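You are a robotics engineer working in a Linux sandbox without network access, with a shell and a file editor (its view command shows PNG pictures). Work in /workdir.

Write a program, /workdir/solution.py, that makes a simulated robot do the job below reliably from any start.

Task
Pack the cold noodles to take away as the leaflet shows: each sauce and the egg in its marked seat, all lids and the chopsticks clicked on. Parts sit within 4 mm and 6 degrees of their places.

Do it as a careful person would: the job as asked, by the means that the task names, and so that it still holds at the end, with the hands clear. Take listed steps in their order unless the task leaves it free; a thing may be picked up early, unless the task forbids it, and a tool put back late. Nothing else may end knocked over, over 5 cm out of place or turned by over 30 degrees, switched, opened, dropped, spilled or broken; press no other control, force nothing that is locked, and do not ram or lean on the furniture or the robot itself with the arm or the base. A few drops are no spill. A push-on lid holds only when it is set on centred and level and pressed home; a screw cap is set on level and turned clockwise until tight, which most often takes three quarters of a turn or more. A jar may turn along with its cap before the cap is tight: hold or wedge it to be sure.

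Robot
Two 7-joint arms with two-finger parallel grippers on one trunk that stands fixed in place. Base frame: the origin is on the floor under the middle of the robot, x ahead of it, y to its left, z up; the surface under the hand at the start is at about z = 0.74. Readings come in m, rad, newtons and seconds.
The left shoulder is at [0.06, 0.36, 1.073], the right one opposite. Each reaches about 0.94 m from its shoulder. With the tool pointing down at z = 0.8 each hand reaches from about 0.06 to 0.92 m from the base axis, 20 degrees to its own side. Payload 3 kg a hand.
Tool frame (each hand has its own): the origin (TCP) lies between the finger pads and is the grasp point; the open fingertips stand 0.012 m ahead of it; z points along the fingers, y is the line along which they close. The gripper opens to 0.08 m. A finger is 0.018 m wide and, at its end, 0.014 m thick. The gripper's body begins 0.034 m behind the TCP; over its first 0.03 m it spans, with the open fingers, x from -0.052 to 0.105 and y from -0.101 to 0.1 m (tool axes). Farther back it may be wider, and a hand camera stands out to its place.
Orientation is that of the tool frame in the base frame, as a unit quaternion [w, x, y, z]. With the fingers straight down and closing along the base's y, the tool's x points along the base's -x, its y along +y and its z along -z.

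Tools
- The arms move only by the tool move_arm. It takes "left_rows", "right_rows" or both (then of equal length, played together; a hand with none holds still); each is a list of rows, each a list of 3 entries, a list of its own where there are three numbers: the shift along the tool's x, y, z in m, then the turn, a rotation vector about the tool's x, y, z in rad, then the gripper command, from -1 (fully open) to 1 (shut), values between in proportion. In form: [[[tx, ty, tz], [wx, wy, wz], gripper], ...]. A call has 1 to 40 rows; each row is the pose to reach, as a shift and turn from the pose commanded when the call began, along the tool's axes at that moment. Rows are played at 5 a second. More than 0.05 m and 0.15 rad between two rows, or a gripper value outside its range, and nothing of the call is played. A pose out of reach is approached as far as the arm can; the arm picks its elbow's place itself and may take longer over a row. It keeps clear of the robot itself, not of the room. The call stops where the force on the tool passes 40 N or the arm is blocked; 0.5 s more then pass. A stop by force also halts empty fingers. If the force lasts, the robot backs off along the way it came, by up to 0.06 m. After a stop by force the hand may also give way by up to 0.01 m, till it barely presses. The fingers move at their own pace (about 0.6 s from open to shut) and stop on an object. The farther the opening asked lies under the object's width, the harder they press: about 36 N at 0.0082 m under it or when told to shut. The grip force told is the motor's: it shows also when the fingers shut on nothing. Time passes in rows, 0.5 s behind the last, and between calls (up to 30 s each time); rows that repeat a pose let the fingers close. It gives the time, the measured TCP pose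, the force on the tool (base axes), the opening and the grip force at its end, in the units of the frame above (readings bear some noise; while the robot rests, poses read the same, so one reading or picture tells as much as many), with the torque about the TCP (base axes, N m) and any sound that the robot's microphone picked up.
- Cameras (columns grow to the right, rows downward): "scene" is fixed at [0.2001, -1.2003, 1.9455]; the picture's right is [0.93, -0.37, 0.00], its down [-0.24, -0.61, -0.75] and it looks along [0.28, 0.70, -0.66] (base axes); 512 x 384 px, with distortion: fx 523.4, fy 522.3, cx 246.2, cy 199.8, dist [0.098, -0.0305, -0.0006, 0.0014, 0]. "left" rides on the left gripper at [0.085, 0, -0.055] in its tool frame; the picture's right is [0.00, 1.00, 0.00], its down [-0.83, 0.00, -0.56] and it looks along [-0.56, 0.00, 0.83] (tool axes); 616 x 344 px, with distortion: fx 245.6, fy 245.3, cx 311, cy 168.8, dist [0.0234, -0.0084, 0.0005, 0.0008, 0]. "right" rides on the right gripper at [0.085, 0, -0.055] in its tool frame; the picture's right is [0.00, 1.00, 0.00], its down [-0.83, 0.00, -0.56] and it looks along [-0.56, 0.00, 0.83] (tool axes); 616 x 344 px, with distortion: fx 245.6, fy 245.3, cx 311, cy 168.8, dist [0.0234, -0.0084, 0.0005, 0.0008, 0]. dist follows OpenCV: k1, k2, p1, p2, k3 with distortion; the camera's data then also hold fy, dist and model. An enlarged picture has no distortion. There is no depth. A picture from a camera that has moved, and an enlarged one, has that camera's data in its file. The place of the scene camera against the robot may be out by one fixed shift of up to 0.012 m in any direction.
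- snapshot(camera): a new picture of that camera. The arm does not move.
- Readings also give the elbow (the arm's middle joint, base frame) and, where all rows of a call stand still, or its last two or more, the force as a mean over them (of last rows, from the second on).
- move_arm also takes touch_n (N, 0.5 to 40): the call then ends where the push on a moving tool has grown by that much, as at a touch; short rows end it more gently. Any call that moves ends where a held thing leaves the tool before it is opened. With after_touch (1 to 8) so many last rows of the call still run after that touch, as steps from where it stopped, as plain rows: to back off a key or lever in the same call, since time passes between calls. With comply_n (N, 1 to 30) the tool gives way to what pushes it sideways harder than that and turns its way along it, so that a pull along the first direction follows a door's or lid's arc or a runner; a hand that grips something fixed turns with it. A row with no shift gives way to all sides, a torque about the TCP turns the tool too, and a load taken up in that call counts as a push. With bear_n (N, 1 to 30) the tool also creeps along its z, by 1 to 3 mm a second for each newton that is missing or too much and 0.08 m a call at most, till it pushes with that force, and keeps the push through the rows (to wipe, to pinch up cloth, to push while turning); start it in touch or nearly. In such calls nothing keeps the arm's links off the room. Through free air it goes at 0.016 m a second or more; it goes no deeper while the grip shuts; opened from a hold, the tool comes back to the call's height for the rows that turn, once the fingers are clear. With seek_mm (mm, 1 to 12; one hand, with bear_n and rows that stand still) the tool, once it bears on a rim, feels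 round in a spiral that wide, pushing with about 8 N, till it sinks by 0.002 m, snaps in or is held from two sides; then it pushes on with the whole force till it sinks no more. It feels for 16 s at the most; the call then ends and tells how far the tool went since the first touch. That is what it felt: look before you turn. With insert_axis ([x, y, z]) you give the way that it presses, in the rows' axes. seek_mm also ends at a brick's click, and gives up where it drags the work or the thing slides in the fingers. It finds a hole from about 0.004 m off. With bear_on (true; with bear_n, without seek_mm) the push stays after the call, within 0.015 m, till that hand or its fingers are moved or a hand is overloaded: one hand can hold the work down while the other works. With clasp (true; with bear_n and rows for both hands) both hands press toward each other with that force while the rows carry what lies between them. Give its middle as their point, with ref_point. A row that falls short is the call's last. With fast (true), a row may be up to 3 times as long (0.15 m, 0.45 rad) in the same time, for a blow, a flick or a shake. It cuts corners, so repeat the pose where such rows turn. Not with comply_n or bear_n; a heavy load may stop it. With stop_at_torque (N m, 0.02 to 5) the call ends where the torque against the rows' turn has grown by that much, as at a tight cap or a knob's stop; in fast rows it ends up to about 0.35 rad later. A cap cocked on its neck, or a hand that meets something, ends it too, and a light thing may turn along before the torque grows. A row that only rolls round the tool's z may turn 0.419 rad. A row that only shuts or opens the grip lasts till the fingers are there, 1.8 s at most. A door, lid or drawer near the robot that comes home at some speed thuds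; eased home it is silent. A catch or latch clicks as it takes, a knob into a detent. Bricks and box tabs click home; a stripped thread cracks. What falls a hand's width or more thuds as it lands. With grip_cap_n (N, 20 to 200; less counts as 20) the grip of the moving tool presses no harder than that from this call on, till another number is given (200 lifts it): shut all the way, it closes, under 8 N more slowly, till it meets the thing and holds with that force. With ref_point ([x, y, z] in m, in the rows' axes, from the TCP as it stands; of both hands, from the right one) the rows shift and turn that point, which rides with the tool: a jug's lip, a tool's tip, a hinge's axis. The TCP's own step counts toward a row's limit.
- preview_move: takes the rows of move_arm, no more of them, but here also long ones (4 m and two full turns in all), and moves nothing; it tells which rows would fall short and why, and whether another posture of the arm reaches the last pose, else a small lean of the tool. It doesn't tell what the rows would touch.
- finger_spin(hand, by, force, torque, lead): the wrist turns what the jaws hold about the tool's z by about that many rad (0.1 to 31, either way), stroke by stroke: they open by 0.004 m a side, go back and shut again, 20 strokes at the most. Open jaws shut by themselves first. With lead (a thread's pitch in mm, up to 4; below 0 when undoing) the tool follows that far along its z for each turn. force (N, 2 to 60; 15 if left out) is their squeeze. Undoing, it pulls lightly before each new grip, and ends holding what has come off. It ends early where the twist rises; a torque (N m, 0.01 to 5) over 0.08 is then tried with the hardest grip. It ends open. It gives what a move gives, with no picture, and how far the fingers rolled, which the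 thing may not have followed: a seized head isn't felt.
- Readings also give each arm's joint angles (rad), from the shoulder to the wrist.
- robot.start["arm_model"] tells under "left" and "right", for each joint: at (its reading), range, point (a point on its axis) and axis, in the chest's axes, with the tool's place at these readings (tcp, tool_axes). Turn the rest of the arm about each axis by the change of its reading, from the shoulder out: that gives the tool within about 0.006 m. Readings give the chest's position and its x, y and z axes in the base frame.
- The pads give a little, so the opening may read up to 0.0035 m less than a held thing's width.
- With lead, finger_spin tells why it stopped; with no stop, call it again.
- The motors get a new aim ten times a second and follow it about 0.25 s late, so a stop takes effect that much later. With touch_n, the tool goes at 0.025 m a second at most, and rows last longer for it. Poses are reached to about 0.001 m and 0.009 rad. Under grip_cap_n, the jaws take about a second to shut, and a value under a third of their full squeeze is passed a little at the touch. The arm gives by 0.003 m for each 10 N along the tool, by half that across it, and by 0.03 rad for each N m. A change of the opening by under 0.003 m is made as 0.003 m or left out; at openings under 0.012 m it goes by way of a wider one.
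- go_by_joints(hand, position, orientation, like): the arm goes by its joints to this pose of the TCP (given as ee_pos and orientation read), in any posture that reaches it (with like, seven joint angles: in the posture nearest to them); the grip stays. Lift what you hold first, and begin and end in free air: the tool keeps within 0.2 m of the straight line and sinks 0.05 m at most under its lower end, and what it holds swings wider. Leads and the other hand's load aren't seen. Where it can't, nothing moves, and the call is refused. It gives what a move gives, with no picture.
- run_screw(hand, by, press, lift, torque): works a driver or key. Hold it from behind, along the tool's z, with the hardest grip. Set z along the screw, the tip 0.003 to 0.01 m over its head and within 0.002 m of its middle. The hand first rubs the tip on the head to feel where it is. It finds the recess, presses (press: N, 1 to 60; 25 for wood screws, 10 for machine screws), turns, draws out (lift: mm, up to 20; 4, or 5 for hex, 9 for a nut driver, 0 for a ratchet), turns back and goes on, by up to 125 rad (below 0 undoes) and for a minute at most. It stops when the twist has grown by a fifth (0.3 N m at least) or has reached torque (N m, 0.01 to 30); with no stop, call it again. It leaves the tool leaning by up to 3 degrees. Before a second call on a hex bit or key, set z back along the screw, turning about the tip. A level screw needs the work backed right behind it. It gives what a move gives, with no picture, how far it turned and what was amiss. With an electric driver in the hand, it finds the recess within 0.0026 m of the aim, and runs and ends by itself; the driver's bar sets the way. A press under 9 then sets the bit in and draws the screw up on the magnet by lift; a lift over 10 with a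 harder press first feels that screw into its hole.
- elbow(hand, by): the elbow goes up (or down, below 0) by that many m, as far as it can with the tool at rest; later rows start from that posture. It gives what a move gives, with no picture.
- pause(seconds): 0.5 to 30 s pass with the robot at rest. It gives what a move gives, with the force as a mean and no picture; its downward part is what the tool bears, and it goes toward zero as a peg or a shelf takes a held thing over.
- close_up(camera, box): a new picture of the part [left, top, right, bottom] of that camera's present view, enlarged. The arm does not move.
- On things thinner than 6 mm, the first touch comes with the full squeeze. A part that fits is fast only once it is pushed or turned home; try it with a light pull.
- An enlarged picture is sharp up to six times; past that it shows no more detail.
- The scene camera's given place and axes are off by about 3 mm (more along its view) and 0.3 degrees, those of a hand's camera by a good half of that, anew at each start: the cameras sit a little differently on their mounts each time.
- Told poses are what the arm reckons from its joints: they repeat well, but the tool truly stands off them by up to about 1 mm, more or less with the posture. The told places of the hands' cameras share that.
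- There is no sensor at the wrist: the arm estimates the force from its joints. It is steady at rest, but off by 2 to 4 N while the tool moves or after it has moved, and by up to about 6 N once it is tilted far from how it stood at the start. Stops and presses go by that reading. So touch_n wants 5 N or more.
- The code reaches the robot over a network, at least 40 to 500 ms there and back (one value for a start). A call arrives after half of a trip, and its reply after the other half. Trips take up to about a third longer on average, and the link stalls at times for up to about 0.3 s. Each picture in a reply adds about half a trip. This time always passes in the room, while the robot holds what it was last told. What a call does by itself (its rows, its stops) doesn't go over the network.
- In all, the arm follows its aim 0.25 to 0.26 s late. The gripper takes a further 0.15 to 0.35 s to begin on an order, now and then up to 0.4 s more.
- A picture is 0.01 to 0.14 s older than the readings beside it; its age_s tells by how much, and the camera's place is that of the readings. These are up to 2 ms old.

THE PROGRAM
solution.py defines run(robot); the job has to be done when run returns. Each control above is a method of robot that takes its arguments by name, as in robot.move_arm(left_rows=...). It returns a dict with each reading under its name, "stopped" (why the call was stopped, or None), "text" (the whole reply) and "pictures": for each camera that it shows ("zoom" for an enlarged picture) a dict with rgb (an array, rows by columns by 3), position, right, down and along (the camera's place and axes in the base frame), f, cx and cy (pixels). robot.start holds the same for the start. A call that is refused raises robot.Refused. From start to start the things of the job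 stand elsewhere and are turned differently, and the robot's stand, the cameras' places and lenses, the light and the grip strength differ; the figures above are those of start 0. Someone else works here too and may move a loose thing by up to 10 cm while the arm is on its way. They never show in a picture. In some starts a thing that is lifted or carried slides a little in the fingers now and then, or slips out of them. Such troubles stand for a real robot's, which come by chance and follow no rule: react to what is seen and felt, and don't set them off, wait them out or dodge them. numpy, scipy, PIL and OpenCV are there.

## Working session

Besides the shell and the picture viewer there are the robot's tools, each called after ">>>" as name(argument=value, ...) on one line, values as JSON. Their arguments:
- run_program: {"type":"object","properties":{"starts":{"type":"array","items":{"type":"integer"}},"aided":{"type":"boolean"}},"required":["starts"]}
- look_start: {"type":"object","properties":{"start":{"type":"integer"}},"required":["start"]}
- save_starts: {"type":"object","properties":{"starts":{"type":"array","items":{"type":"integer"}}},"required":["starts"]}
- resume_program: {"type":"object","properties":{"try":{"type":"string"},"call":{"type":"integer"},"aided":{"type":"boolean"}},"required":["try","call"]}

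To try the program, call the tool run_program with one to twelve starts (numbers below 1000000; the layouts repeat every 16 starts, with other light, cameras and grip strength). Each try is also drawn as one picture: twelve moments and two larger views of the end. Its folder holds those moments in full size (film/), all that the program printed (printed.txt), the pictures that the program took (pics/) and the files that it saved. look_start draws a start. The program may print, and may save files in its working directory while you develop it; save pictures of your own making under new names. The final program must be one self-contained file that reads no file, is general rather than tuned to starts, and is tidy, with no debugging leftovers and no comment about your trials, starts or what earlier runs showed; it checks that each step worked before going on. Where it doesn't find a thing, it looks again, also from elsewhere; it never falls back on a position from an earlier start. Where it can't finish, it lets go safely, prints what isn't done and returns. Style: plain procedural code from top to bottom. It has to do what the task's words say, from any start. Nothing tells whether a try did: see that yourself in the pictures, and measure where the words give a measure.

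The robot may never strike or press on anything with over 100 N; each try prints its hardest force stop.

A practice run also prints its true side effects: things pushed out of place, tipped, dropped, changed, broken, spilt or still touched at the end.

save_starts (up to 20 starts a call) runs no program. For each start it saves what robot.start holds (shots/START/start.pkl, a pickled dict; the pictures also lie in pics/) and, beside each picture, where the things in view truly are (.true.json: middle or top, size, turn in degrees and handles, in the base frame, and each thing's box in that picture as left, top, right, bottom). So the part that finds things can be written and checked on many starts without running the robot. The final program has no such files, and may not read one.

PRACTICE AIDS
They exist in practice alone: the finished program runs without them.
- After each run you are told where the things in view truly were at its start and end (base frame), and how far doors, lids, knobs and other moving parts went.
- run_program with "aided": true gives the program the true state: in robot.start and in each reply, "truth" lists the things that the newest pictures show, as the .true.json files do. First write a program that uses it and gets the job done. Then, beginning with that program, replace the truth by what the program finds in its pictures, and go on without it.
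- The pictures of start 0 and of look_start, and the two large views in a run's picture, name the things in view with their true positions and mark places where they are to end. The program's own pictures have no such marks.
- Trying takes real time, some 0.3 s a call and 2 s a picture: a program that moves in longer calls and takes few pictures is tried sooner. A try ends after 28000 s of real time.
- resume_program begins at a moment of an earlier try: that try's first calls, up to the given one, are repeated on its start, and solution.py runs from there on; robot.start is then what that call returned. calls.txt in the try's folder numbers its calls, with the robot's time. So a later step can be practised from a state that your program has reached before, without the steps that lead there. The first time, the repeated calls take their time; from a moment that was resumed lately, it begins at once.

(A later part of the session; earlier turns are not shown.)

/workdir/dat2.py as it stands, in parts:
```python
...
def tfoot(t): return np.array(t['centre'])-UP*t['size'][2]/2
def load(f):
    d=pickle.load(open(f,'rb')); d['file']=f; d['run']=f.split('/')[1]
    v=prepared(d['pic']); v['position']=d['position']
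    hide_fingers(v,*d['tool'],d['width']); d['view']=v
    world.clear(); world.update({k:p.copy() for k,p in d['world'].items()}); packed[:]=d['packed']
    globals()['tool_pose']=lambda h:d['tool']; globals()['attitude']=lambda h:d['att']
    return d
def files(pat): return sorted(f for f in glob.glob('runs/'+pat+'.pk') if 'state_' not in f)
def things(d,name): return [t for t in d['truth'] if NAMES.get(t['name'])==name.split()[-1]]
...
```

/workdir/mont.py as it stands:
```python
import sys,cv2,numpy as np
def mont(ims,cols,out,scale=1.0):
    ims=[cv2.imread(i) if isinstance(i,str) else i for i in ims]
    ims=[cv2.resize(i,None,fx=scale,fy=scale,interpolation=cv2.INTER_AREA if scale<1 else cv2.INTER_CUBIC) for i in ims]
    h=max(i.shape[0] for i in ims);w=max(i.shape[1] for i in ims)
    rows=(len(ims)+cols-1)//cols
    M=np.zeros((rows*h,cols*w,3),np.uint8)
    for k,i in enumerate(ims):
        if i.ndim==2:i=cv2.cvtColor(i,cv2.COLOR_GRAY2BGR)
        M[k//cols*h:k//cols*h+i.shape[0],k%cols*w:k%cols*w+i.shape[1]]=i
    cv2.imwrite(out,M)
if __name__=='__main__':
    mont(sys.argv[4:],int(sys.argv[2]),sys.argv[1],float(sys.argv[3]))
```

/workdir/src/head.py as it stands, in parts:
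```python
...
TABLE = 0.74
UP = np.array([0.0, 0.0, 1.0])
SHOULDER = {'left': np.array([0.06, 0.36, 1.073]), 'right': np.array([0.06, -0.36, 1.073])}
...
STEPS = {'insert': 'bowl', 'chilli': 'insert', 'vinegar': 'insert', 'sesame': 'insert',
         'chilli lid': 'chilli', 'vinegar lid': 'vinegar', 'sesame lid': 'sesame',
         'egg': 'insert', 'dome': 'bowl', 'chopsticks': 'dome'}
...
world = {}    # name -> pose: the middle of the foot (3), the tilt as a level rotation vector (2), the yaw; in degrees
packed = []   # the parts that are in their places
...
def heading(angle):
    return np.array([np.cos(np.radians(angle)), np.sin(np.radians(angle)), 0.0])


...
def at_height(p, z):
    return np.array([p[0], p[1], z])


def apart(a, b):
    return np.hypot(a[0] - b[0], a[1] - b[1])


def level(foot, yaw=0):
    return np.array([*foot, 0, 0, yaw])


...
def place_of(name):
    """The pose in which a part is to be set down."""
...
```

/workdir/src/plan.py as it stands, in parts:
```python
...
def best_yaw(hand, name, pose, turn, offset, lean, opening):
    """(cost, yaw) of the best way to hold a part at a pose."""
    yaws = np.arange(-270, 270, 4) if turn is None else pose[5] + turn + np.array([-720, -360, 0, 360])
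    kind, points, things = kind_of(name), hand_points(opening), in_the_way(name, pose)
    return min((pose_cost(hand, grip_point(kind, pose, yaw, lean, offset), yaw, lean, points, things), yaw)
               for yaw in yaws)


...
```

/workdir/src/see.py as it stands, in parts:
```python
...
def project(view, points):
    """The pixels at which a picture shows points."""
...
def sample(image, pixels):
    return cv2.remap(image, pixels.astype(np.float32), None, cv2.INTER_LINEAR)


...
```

View /workdir/start0/pics/000_scene.png

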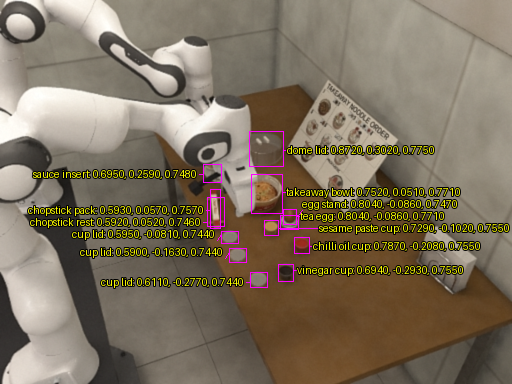

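View /workdir/v/l.png

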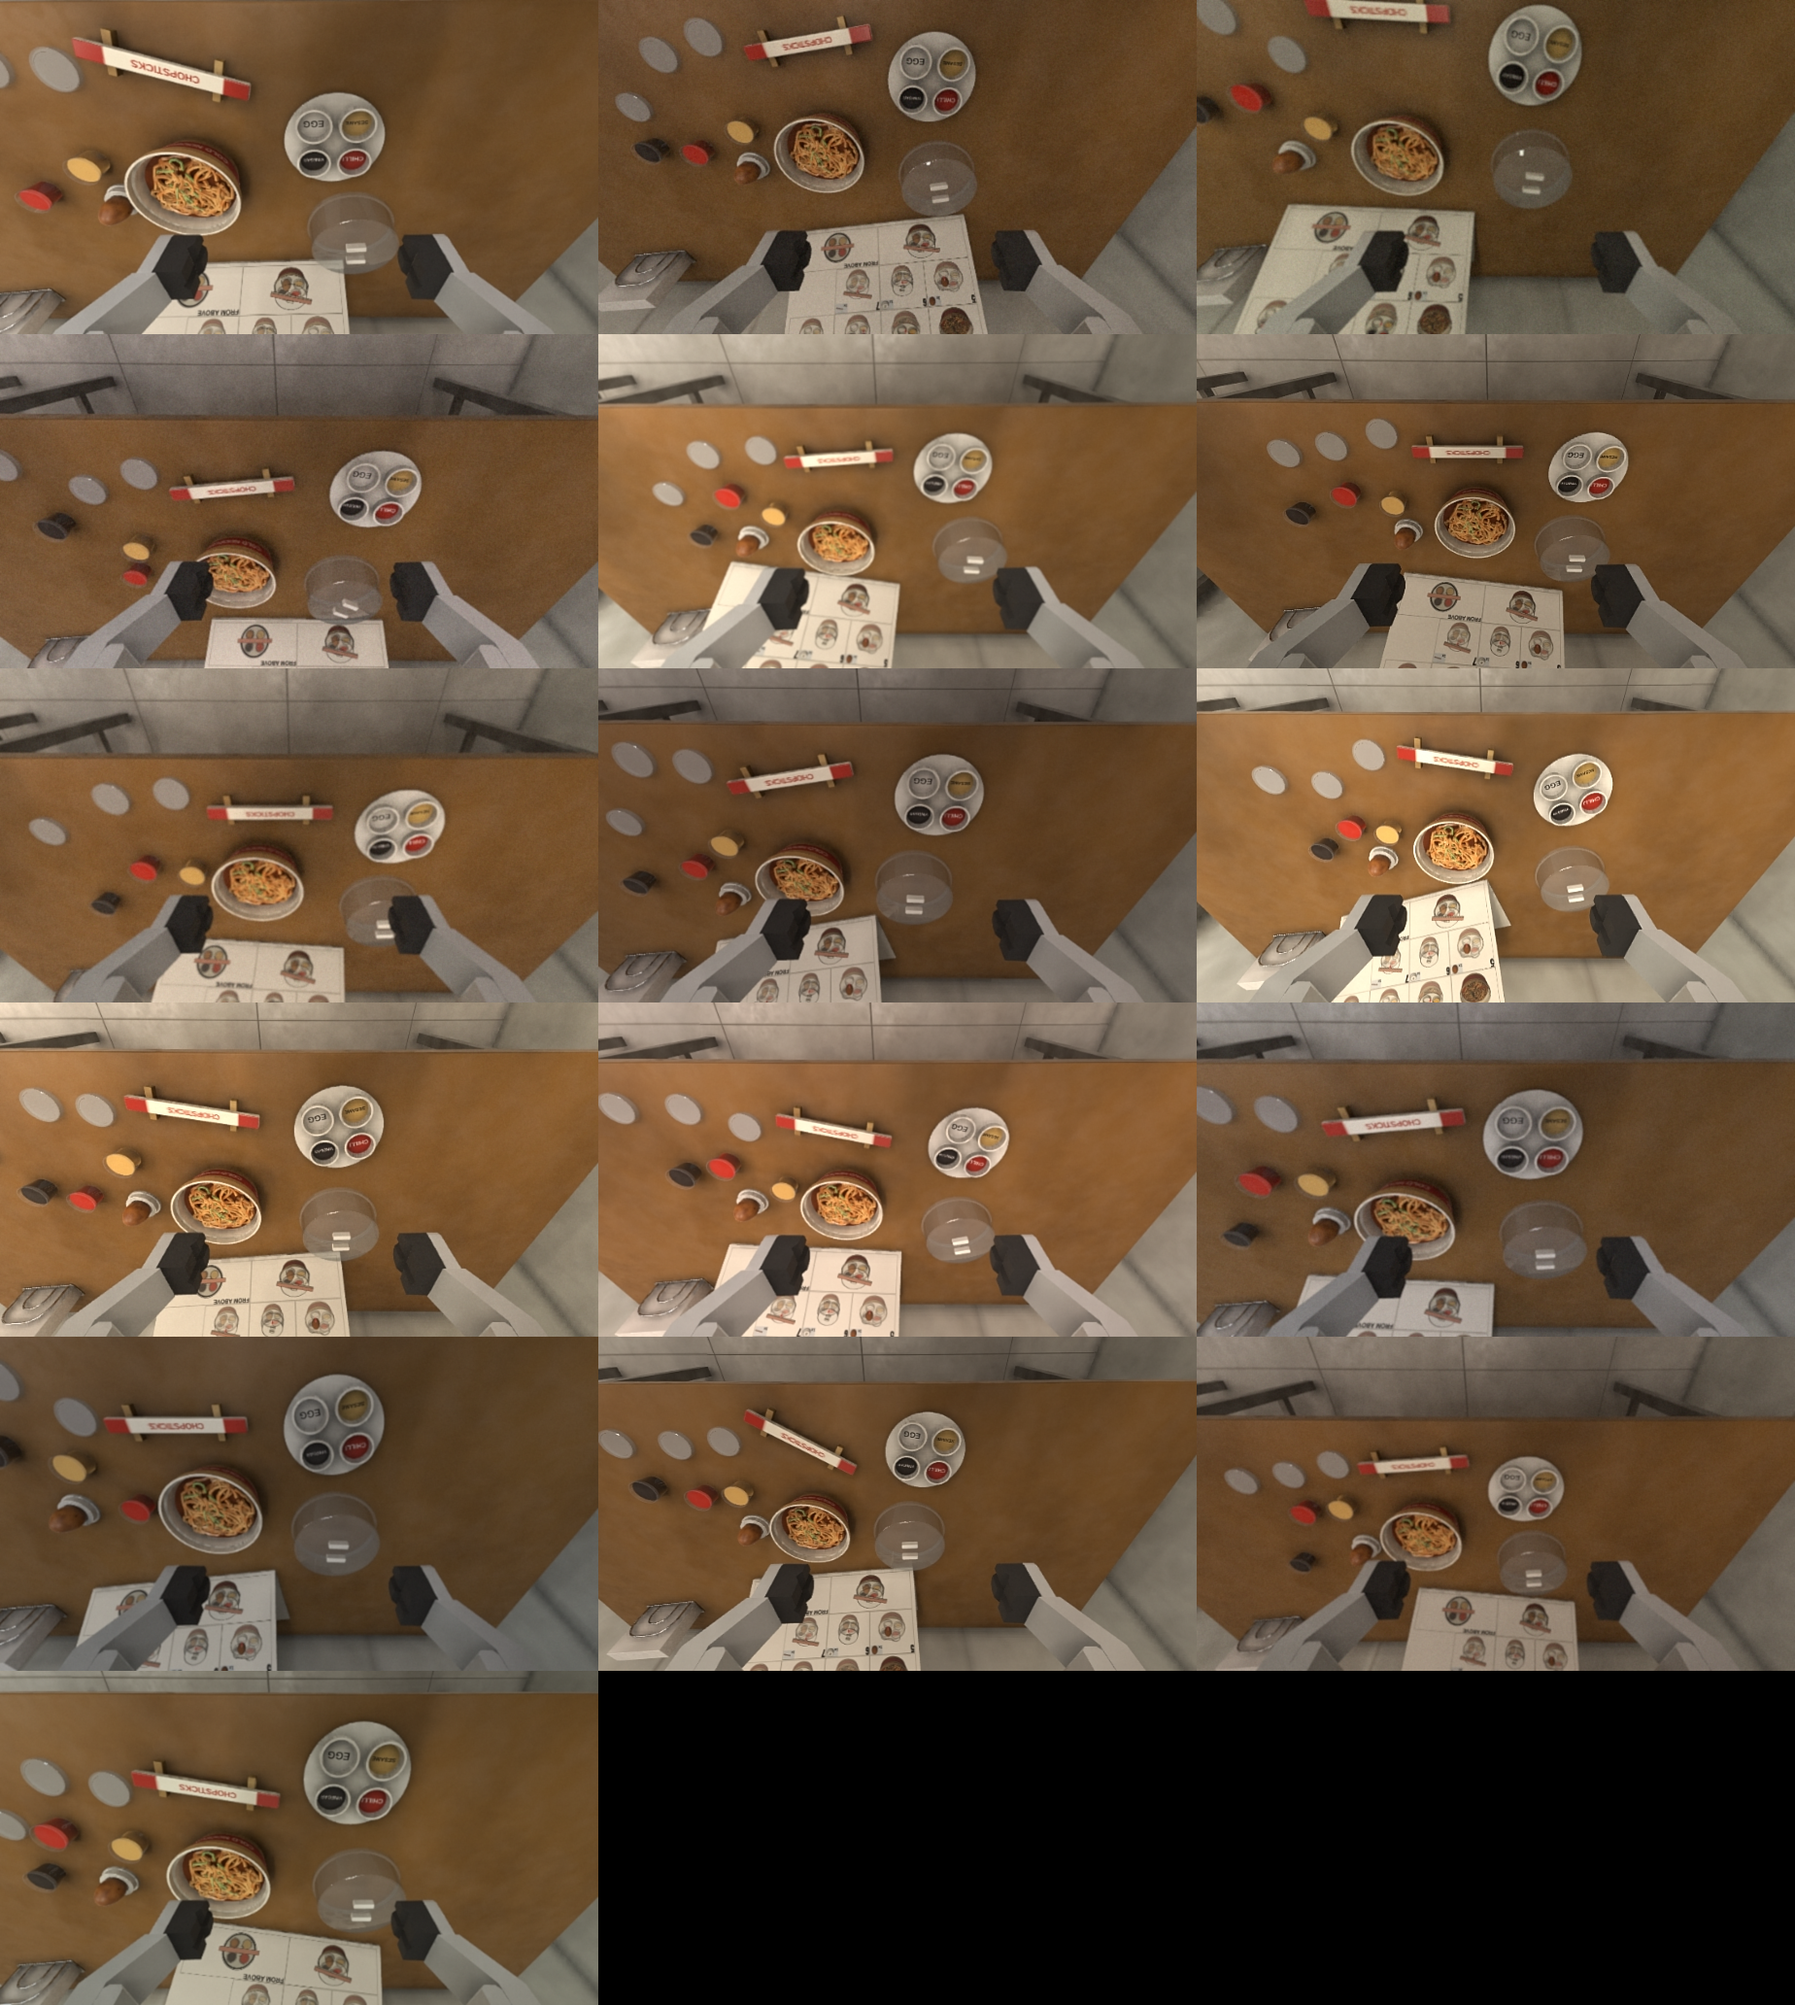

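View /workdir/runs/026_start26/film.png

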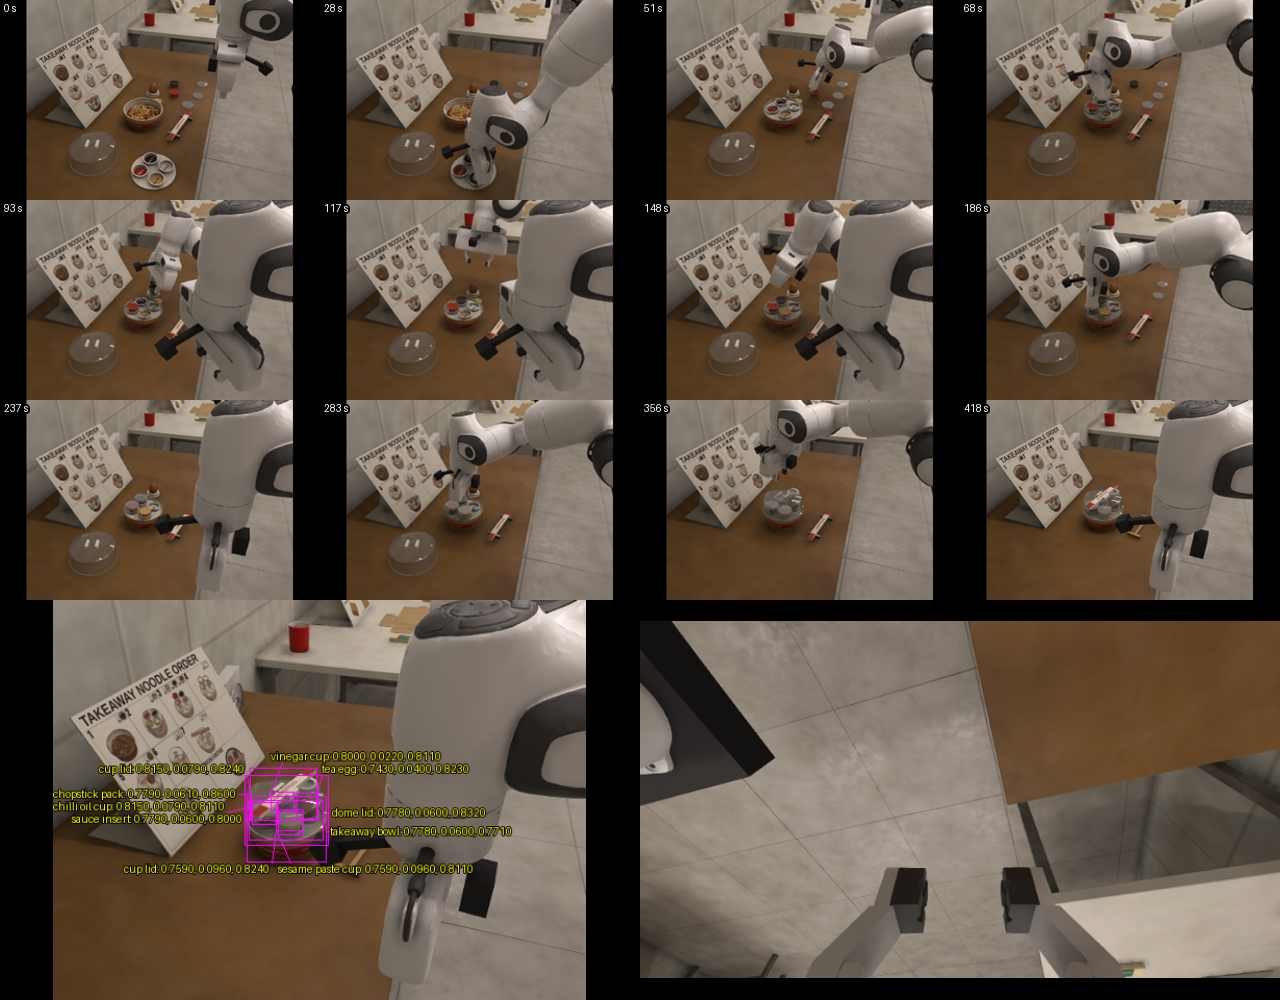

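```bash
cd /workdir && cat > h7.py <<'E'
from dat2 import *
ims=[]
for f in files('026_start*/001_survey'):
    d=load(f); t=things(d,'bowl')[0]; v=d['view']; c=tfoot(t)
    A=np.arange(60,300,0.5)+t['yaw']+90; H=np.arange(.062,-.002,-.0007)
    pts=np.array([[c+(0.056+0.018*h/.06)*heading(a)+h*UP for a in A] for h in H])
    im=sample(v['rgb'],project(v,pts))[:,:,::-1].copy(); im=np.clip(im*(110/im.mean()),0,255).astype(np.uint8)
    cv2.line(im,(240,0),(240,12),(0,255,0)); cv2.putText(im,d['run'][9:]+' %d'%t['yaw'],(2,12),0,0.4,(0,255,255),1); ims.append(im)
mont(ims,3,'v/a.png')
E
python h7.py; ls pics runs/00[1-4]*/pics | head -40
```

```text
pics:

runs/002_start1/pics:
000_left.json
000_left.png
000_right.json
000_right.png
000_scene.json
000_scene.png

runs/003_start0/pics:
000_left.json
000_left.png
000_right.json
000_right.png
000_scene.json
000_scene.png
002_left.json
002_left.png
003_zoom.json
003_zoom.png
004_zoom.json
004_zoom.png
006_left.json
006_left.png
008_left.json
008_left.png
011_left.json
011_left.png
013_left.json
013_left.png
016_left.json
016_left.png
019_right.json
019_right.png
022_right.json
022_right.png

runs/004_start0/pics:
000_left.json
```

View /workdir/v/a.png

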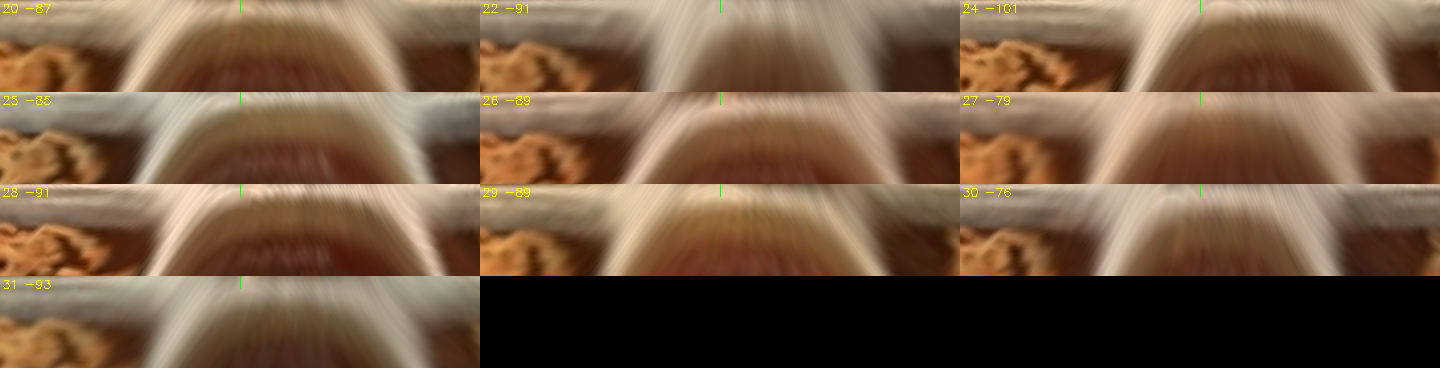

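```bash
cd /workdir && python mont.py v/a.png 2 1.0 runs/003_start0/pics/003_zoom.png runs/003_start0/pics/004_zoom.png
```

```text
(no output)
```

View /workdir/v/a.png

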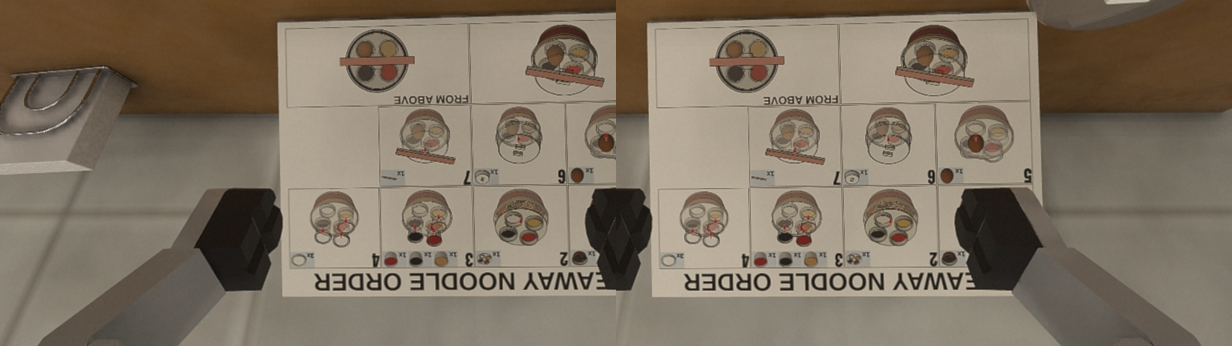

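```bash
cd /workdir && cat > h8.py <<'E'
from dat2 import *
rng=np.random.default_rng(0)
def layout():
    while True:
        b=np.array([np.clip(rng.normal(.767,.022),.72,.81),np.clip(rng.normal(.054,.017),.015,.095),TABLE]); c=np.array([np.clip(rng.normal(.606,.022),.56,.66),rng.normal(.057,.008),TABLE+.012]); y=rng.normal(-92,13)
        d=min(apart(c+t*heading(y),b) for t in np.linspace(-.095,.095,9))
        if d>.115: return b,c,y
def setup(b,c,y,g):
    world.clear(); packed[:]=list(STEPS)[:-1]
    world.update(bowl=level(b),insert=level(at_height(b,.792),g),dome=level(at_height(b,.797),g),chopsticks=level(c,y),rest=level(at_height(c,TABLE),y),stand=level([b[0]+.045,b[1]-.17,TABLE]))
def options(offsets,leans):
    out={}; name='chopsticks'
    for hand in SHOULDER:
        for turn in (0,180):
            for o in offsets:
                for l in leans:
                    a=best_yaw(hand,name,place_of(name),turn,o,l,.03)[0]
                    if a<99: a+=best_yaw(hand,name,world[name],turn,o,l,.038)[0]
                    out[hand,turn,o,l]=a
    return out
if __name__=='__main__':
    L=[layout() for _ in range(50)]
    sets={'now':((.032,.08),range(5,50,5)),'+.042':((.032,.042,.08),range(5,50,5)),'neg':((.032,.042,.08),range(-15,50,5)),'hi':((.032,.042,.08),range(-15,61,5))}
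    for g in (-110,-100,-90,-80):
        res={k:[] for k in sets}
        for b,c,y in L:
            setup(b,c,y,g); o=options((.032,.042,.08),range(-15,61,5))
            for k,(os_,ls) in sets.items(): res[k].append(min(v for kk,v in o.items() if kk[2] in os_ and kk[3] in ls))
        print(g,{k:(int(np.isinf(v).sum()),int((np.array(v)>2).sum())) for k,v in res.items()},flush=True)
E
time python h8.py
```

```text
-110 {'now': (0, 0), '+.042': (0, 0), 'neg': (0, 0), 'hi': (0, 0)}
-100 {'now': (0, 0), '+.042': (0, 0), 'neg': (0, 0), 'hi': (0, 0)}
-90 {'now': (0, 0), '+.042': (0, 0), 'neg': (0, 0), 'hi': (0, 0)}
-80 {'now': (0, 0), '+.042': (0, 0), 'neg': (0, 0), 'hi': (0, 0)}
real	0m22.333s
user	0m22.454s
sys	0m0.048s
```

```bash
cd /workdir && sed -i 's/y=rng.normal(-92,13)/y=rng.uniform(-130,-50)/; s/range(50)\]/range(120)]/; s/if d>.115/if d>.105/' h8.py && sed -i 's/    for g in (-110,-100,-90,-80):/    L.append((np.array([.787,.033,TABLE]),np.array([.617,.046,.752]),-121))\n    for g in (-110,-100,-90,-80,-70):/; s/for k,v in res.items()},flush/for k,v in res.items()},[round(v[-1],1) for v in res.values()],flush/' h8.py && time python h8.py
```

```text
-110 {'now': (7, 7), '+.042': (7, 7), 'neg': (1, 1), 'hi': (1, 1)} [np.float64(0.7), np.float64(0.7), np.float64(0.5), np.float64(0.5)]
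-100 {'now': (6, 6), '+.042': (6, 6), 'neg': (0, 0), 'hi': (0, 0)} [inf, inf, np.float64(0.6), np.float64(0.6)]
-90 {'now': (5, 5), '+.042': (5, 5), 'neg': (0, 0), 'hi': (0, 0)} [np.float64(2.0), np.float64(1.7), np.float64(0.7), np.float64(0.7)]
-80 {'now': (11, 11), '+.042': (9, 9), 'neg': (2, 2), 'hi': (2, 2)} [inf, inf, np.float64(0.8), np.float64(0.8)]
-70 {'now': (25, 27), '+.042': (25, 27), 'neg': (7, 10), 'hi': (7, 10)} [inf, inf, np.float64(0.8), np.float64(0.8)]
real	1m3.405s
user	1m3.564s
sys	0m0.020s
```

```bash
cd /workdir && sed -n '/=== PACK insert/,/=== PACK chilli /p' runs/026_start24/log.txt | grep -v "  survey [^i]\|NOTE\|keys" | cut -c1-150 | sed 's/ \+/ /g' | sed -n 6,62p
```

```text
 look 3 survey left call 14 t 27.9
 survey insert [ 0.703 0.338 0.74 0. 0. 292.511] err [-2.2 -1.1 0. ] dyaw 0.5 tilt 0/0
 grasp insert {'cost': 0.45, 'hand': 'left', 'take': [-22.49, 5.0], 'put': [-22.49, 5.0], 'offset': 0.0, 'wide': 0.06}
 look 4 pick_up left call 17 t 35.5
 locate insert [ 0.7052 0.3397 0.74 0. 0. 292.4669] err [0.2 0.7 0. ] dyaw 0.5 tilt 0/0
 move True call 18 off [-0.1 0.5 0.2] [ 0.4 -0.1] F [1.7, -1.1, 0.7]
 look 5 pick_up left call 19 t 36.9
 locate insert [ 0.705 0.3396 0.74 0. 0. 292.4609] err [0. 0.6 0. ] dyaw 0.5 tilt 0/0
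 move True call 20 off [ 0.1 -0.5 -0.2] [-0.1 0. ] F [0.7, -0.1, 1.8]
 fingers 0.0380 0.0447 42.4
 pick_up insert True call 21
 look 6 set_down left call 24 t 46.3
 in_fingers insert change [ 1.5 -1. 0. -0.1 -0.1 -0.1] err [-0.1 0.1 -0.3] dyaw 0.4 tilt 0/0 w 0.0447 42.5
 locate bowl None [([0.761, 0.045, 0.771], 0)]
 look 7 set_down left call 26 t 47.5
 in_fingers insert change [-0. 0. 0. 0.1 0. -0. ] err [-0.1 0.3 0.4] dyaw 0.4 tilt 1/1 w 0.0447 43.0
 locate bowl [0.7629 0.0408 0.74 0. 0. 0. ] err [ 1.9 -4.2 0. ] dyaw 0.0 tilt 0/0
 >> call 29 51.7 stopped in row 5 (left hand): the force on the tool changed by as much as was asked; the commanded pose now lies on the row's line,
 move False call 29 off [ 0.4 -0.1 10.6] [-0.1 0. ] F [1.0, -0.7, 0.2]
 look 8 set_down left call 32 t 53.6
 in_fingers insert change [ 0. 0. 0.1 -0.2 -0.3 0. ] err [-0.5 0.9 0.3] dyaw 0.3 tilt 0/1 w 0.0447 42.6
 locate bowl None [([0.761, 0.045, 0.771], 0)]
 set_down insert False call 32
 >> call 36 63.4 stopped in row 6 (left hand): the force on the tool changed by as much as was asked; the commanded pose now lies on the row's line,
 move False call 36 off [-0.2 -1.1 6.2] [ 0.3 -0.1] F [0.0, -1.4, 0.6]
 fingers 0.0540 0.0535 0.1
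 look 9 survey left call 41 t 71.0
 survey insert [ 0.704 0.335 0.74 0. 0. 292.773] err [-3. -2.3 0. ] dyaw -0.2 tilt 0/0
 grasp insert {'cost': 0.43, 'hand': 'left', 'take': [-22.23, 5.0], 'put': [-22.23, 5.0], 'offset': 0.0, 'wide': 0.06}
 look 10 pick_up left call 44 t 78.6
 locate insert [ 0.7066 0.3378 0.74 0. 0. 292.7702] err [-0.4 0.8 0. ] dyaw -0.2 tilt 0/0
 move True call 45 off [-0.5 0.3 0. ] [ 0.2 -0.1] F [2.1, -1.6, -0.1]
 look 11 pick_up left call 46 t 80.1
 locate insert [ 0.7065 0.3378 0.74 0. 0. 292.7514] err [-0.5 0.8 0. ] dyaw -0.2 tilt 0/0
 move True call 47 off [ 0.6 -0.2 -0.6] [-0. 0.1] F [-0.4, -1.9, 0.7]
 fingers 0.0380 0.0449 42.6
 pick_up insert True call 48
 >> call 49 85.7 stopped in row 5 (left hand): the held thing left the tool; the commanded pose is now the measured one
 move False call 49 off [-0.5 0.7 -0.6] [0. 0.1] F [0.2, -2.2, -2.3]
 set_down insert False call 49
 look 12 survey left call 52 t 89.8
 survey insert [ 0.708 0.333 0.74 0. 0. 293.133] err [-2.1 -2.1 0. ] dyaw 0.1 tilt 0/0
 grasp insert {'cost': 0.44, 'hand': 'left', 'take': [-21.87, 5.0], 'put': [-21.87, 5.0], 'offset': 0.0, 'wide': 0.06}
 look 13 pick_up left call 55 t 97.3
 locate insert [ 0.7091 0.3351 0.74 0. 0. 293.1844] err [-0.9 0.1 0. ] dyaw 0.2 tilt 0/0
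 move True call 56 off [ 0.5 -0.2 -0.6] [-0.2 -0. ] F [1.1, -0.6, 0.7]
 look 14 pick_up left call 57 t 98.8
 locate insert [ 0.7092 0.3348 0.74 0. 0. 293.212 ] err [-0.8 -0.2 0. ] dyaw 0.2 tilt 0/0
 move True call 58 off [-0.5 -0.1 -0.2] [-0.2 -0. ] F [0.3, -0.6, -0.2]
 fingers 0.0380 0.0447 42.6
 pick_up insert True call 59
 look 15 set_down left call 62 t 107.7
 in_fingers insert change [ 0.4 -0.8 -0.2 -0.2 0.3 0.3] err [-0.2 0.3 -0. ] dyaw -0.3 tilt 0/0 w 0.0447 42.7
 locate bowl None [([0.761, 0.045, 0.771], 0)]
 look 16 set_down left call 64 t 109.1
 in_fingers insert change [ 0.1 -0.1 0.1 -0.1 -0.1 0. ] err [-0.2 0.4 0.1] dyaw 0.2 tilt 1/0 w 0.0447 42.3
 locate bowl None [([0.761, 0.045, 0.771], 0)]
```

```bash
cd /workdir && grep -B7 "NOTE set_down(chilli lid" runs/026_start24/log.txt | cut -c1-170| sed 's/ \+/ /g'; grep -B9 "NOTE set_down\|NOTE sits" runs/026_start31/log.txt | cut -c1-170| sed 's/ \+/ /g'
```

```text
 pick_up chilli lid True call 232
 keys {'heard': 'thud'}
 >> call 233 391.0 heard: thud
NOTE heard: thud@233
 >> call 233 391.0 stopped in row 6 (left hand): the held thing left the tool; the commanded pose is now the measured one
 move False call 233 off [-0.3 -0.1 0.7] [0. 0.] F [1.0, -1.0, -2.2]
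 set_down chilli lid False call 233
NOTE set_down(chilli lid)@233
 move True call 108 off [0.1 0. 0.7] [-0.3 -0.1] F [-2.6, 0.3, 0.3]
 look 22 pick_up left call 109 t 190.7
 locate vinegar lid [ 0.6409 -0.0859 0.74 0. 0. 0. ] err [-0.1 0.1 0.5] dyaw 0.0 tilt 0/0
 move True call 110 off [-0.1 -0.2 0.6] [0.3 0.4] F [-1.3, -0.5, 0.2]
 fingers 0.0460 0.0512 20.3
 pick_up vinegar lid True call 111
 >> call 112 196.8 stopped in row 5 (left hand): the held thing left the tool; the commanded pose is now the measured one
 move False call 112 off [ 0.8 -0.2 -28.4] [-0.1 -0.2] F [-0.7, 0.9, 2.2]
 set_down vinegar lid False call 112
NOTE set_down(vinegar lid)@112
--
 look 33 set_down right call 177 t 319.2
 in_fingers egg change [0. 0. 0. 0. 0. 0.] err [0.9 2.1 0.9] dyaw 0.0 tilt 1/3 w 0.0387 8.3
 locate insert [ 0.7749 0.0554 0.7923 0. 0. -95.4054] err [-0.1 0.4 0.3] dyaw -0.4 tilt 0/0
 move True call 180 off [0.2 0.3 1.7] [-0.1 0.2] F [0.0, 0.1, 3.1]
 fingers 0.0480 0.0477 0.1
 set_down egg True call 182
 look 34 sits_in_place right call 183 t 327.7
 locate egg None [([0.743, 0.028, 0.823], 0)]
 sits egg False [0. 0. 0. 0. 0. 0.]
NOTE sits(egg)@183
--
 move True call 207 off [0.2 0.1 0.6] [0.1 0.1] F [-2.0, 1.0, 0.7]
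 look 40 pick_up left call 208 t 370.6
 locate dome [ 0.8276 0.2791 0.74 0. 0. 91.3819] err [0.6 0.1 0. ] dyaw 0.4 tilt 0/0
 move True call 209 off [-0. -0.1 -0.8] [-0.2 0.1] F [-0.5, -0.2, -1.7]
 fingers 0.0230 0.0313 29.0
 pick_up dome True call 210
 >> call 211 377.0 stopped in row 7 (left hand): the held thing left the tool; the commanded pose is now the measured one
 move False call 211 off [-0.3 -0.6 -9.9] [0. 0.] F [-2.3, 1.5, -0.7]
 set_down dome False call 211
NOTE set_down(dome)@211
```

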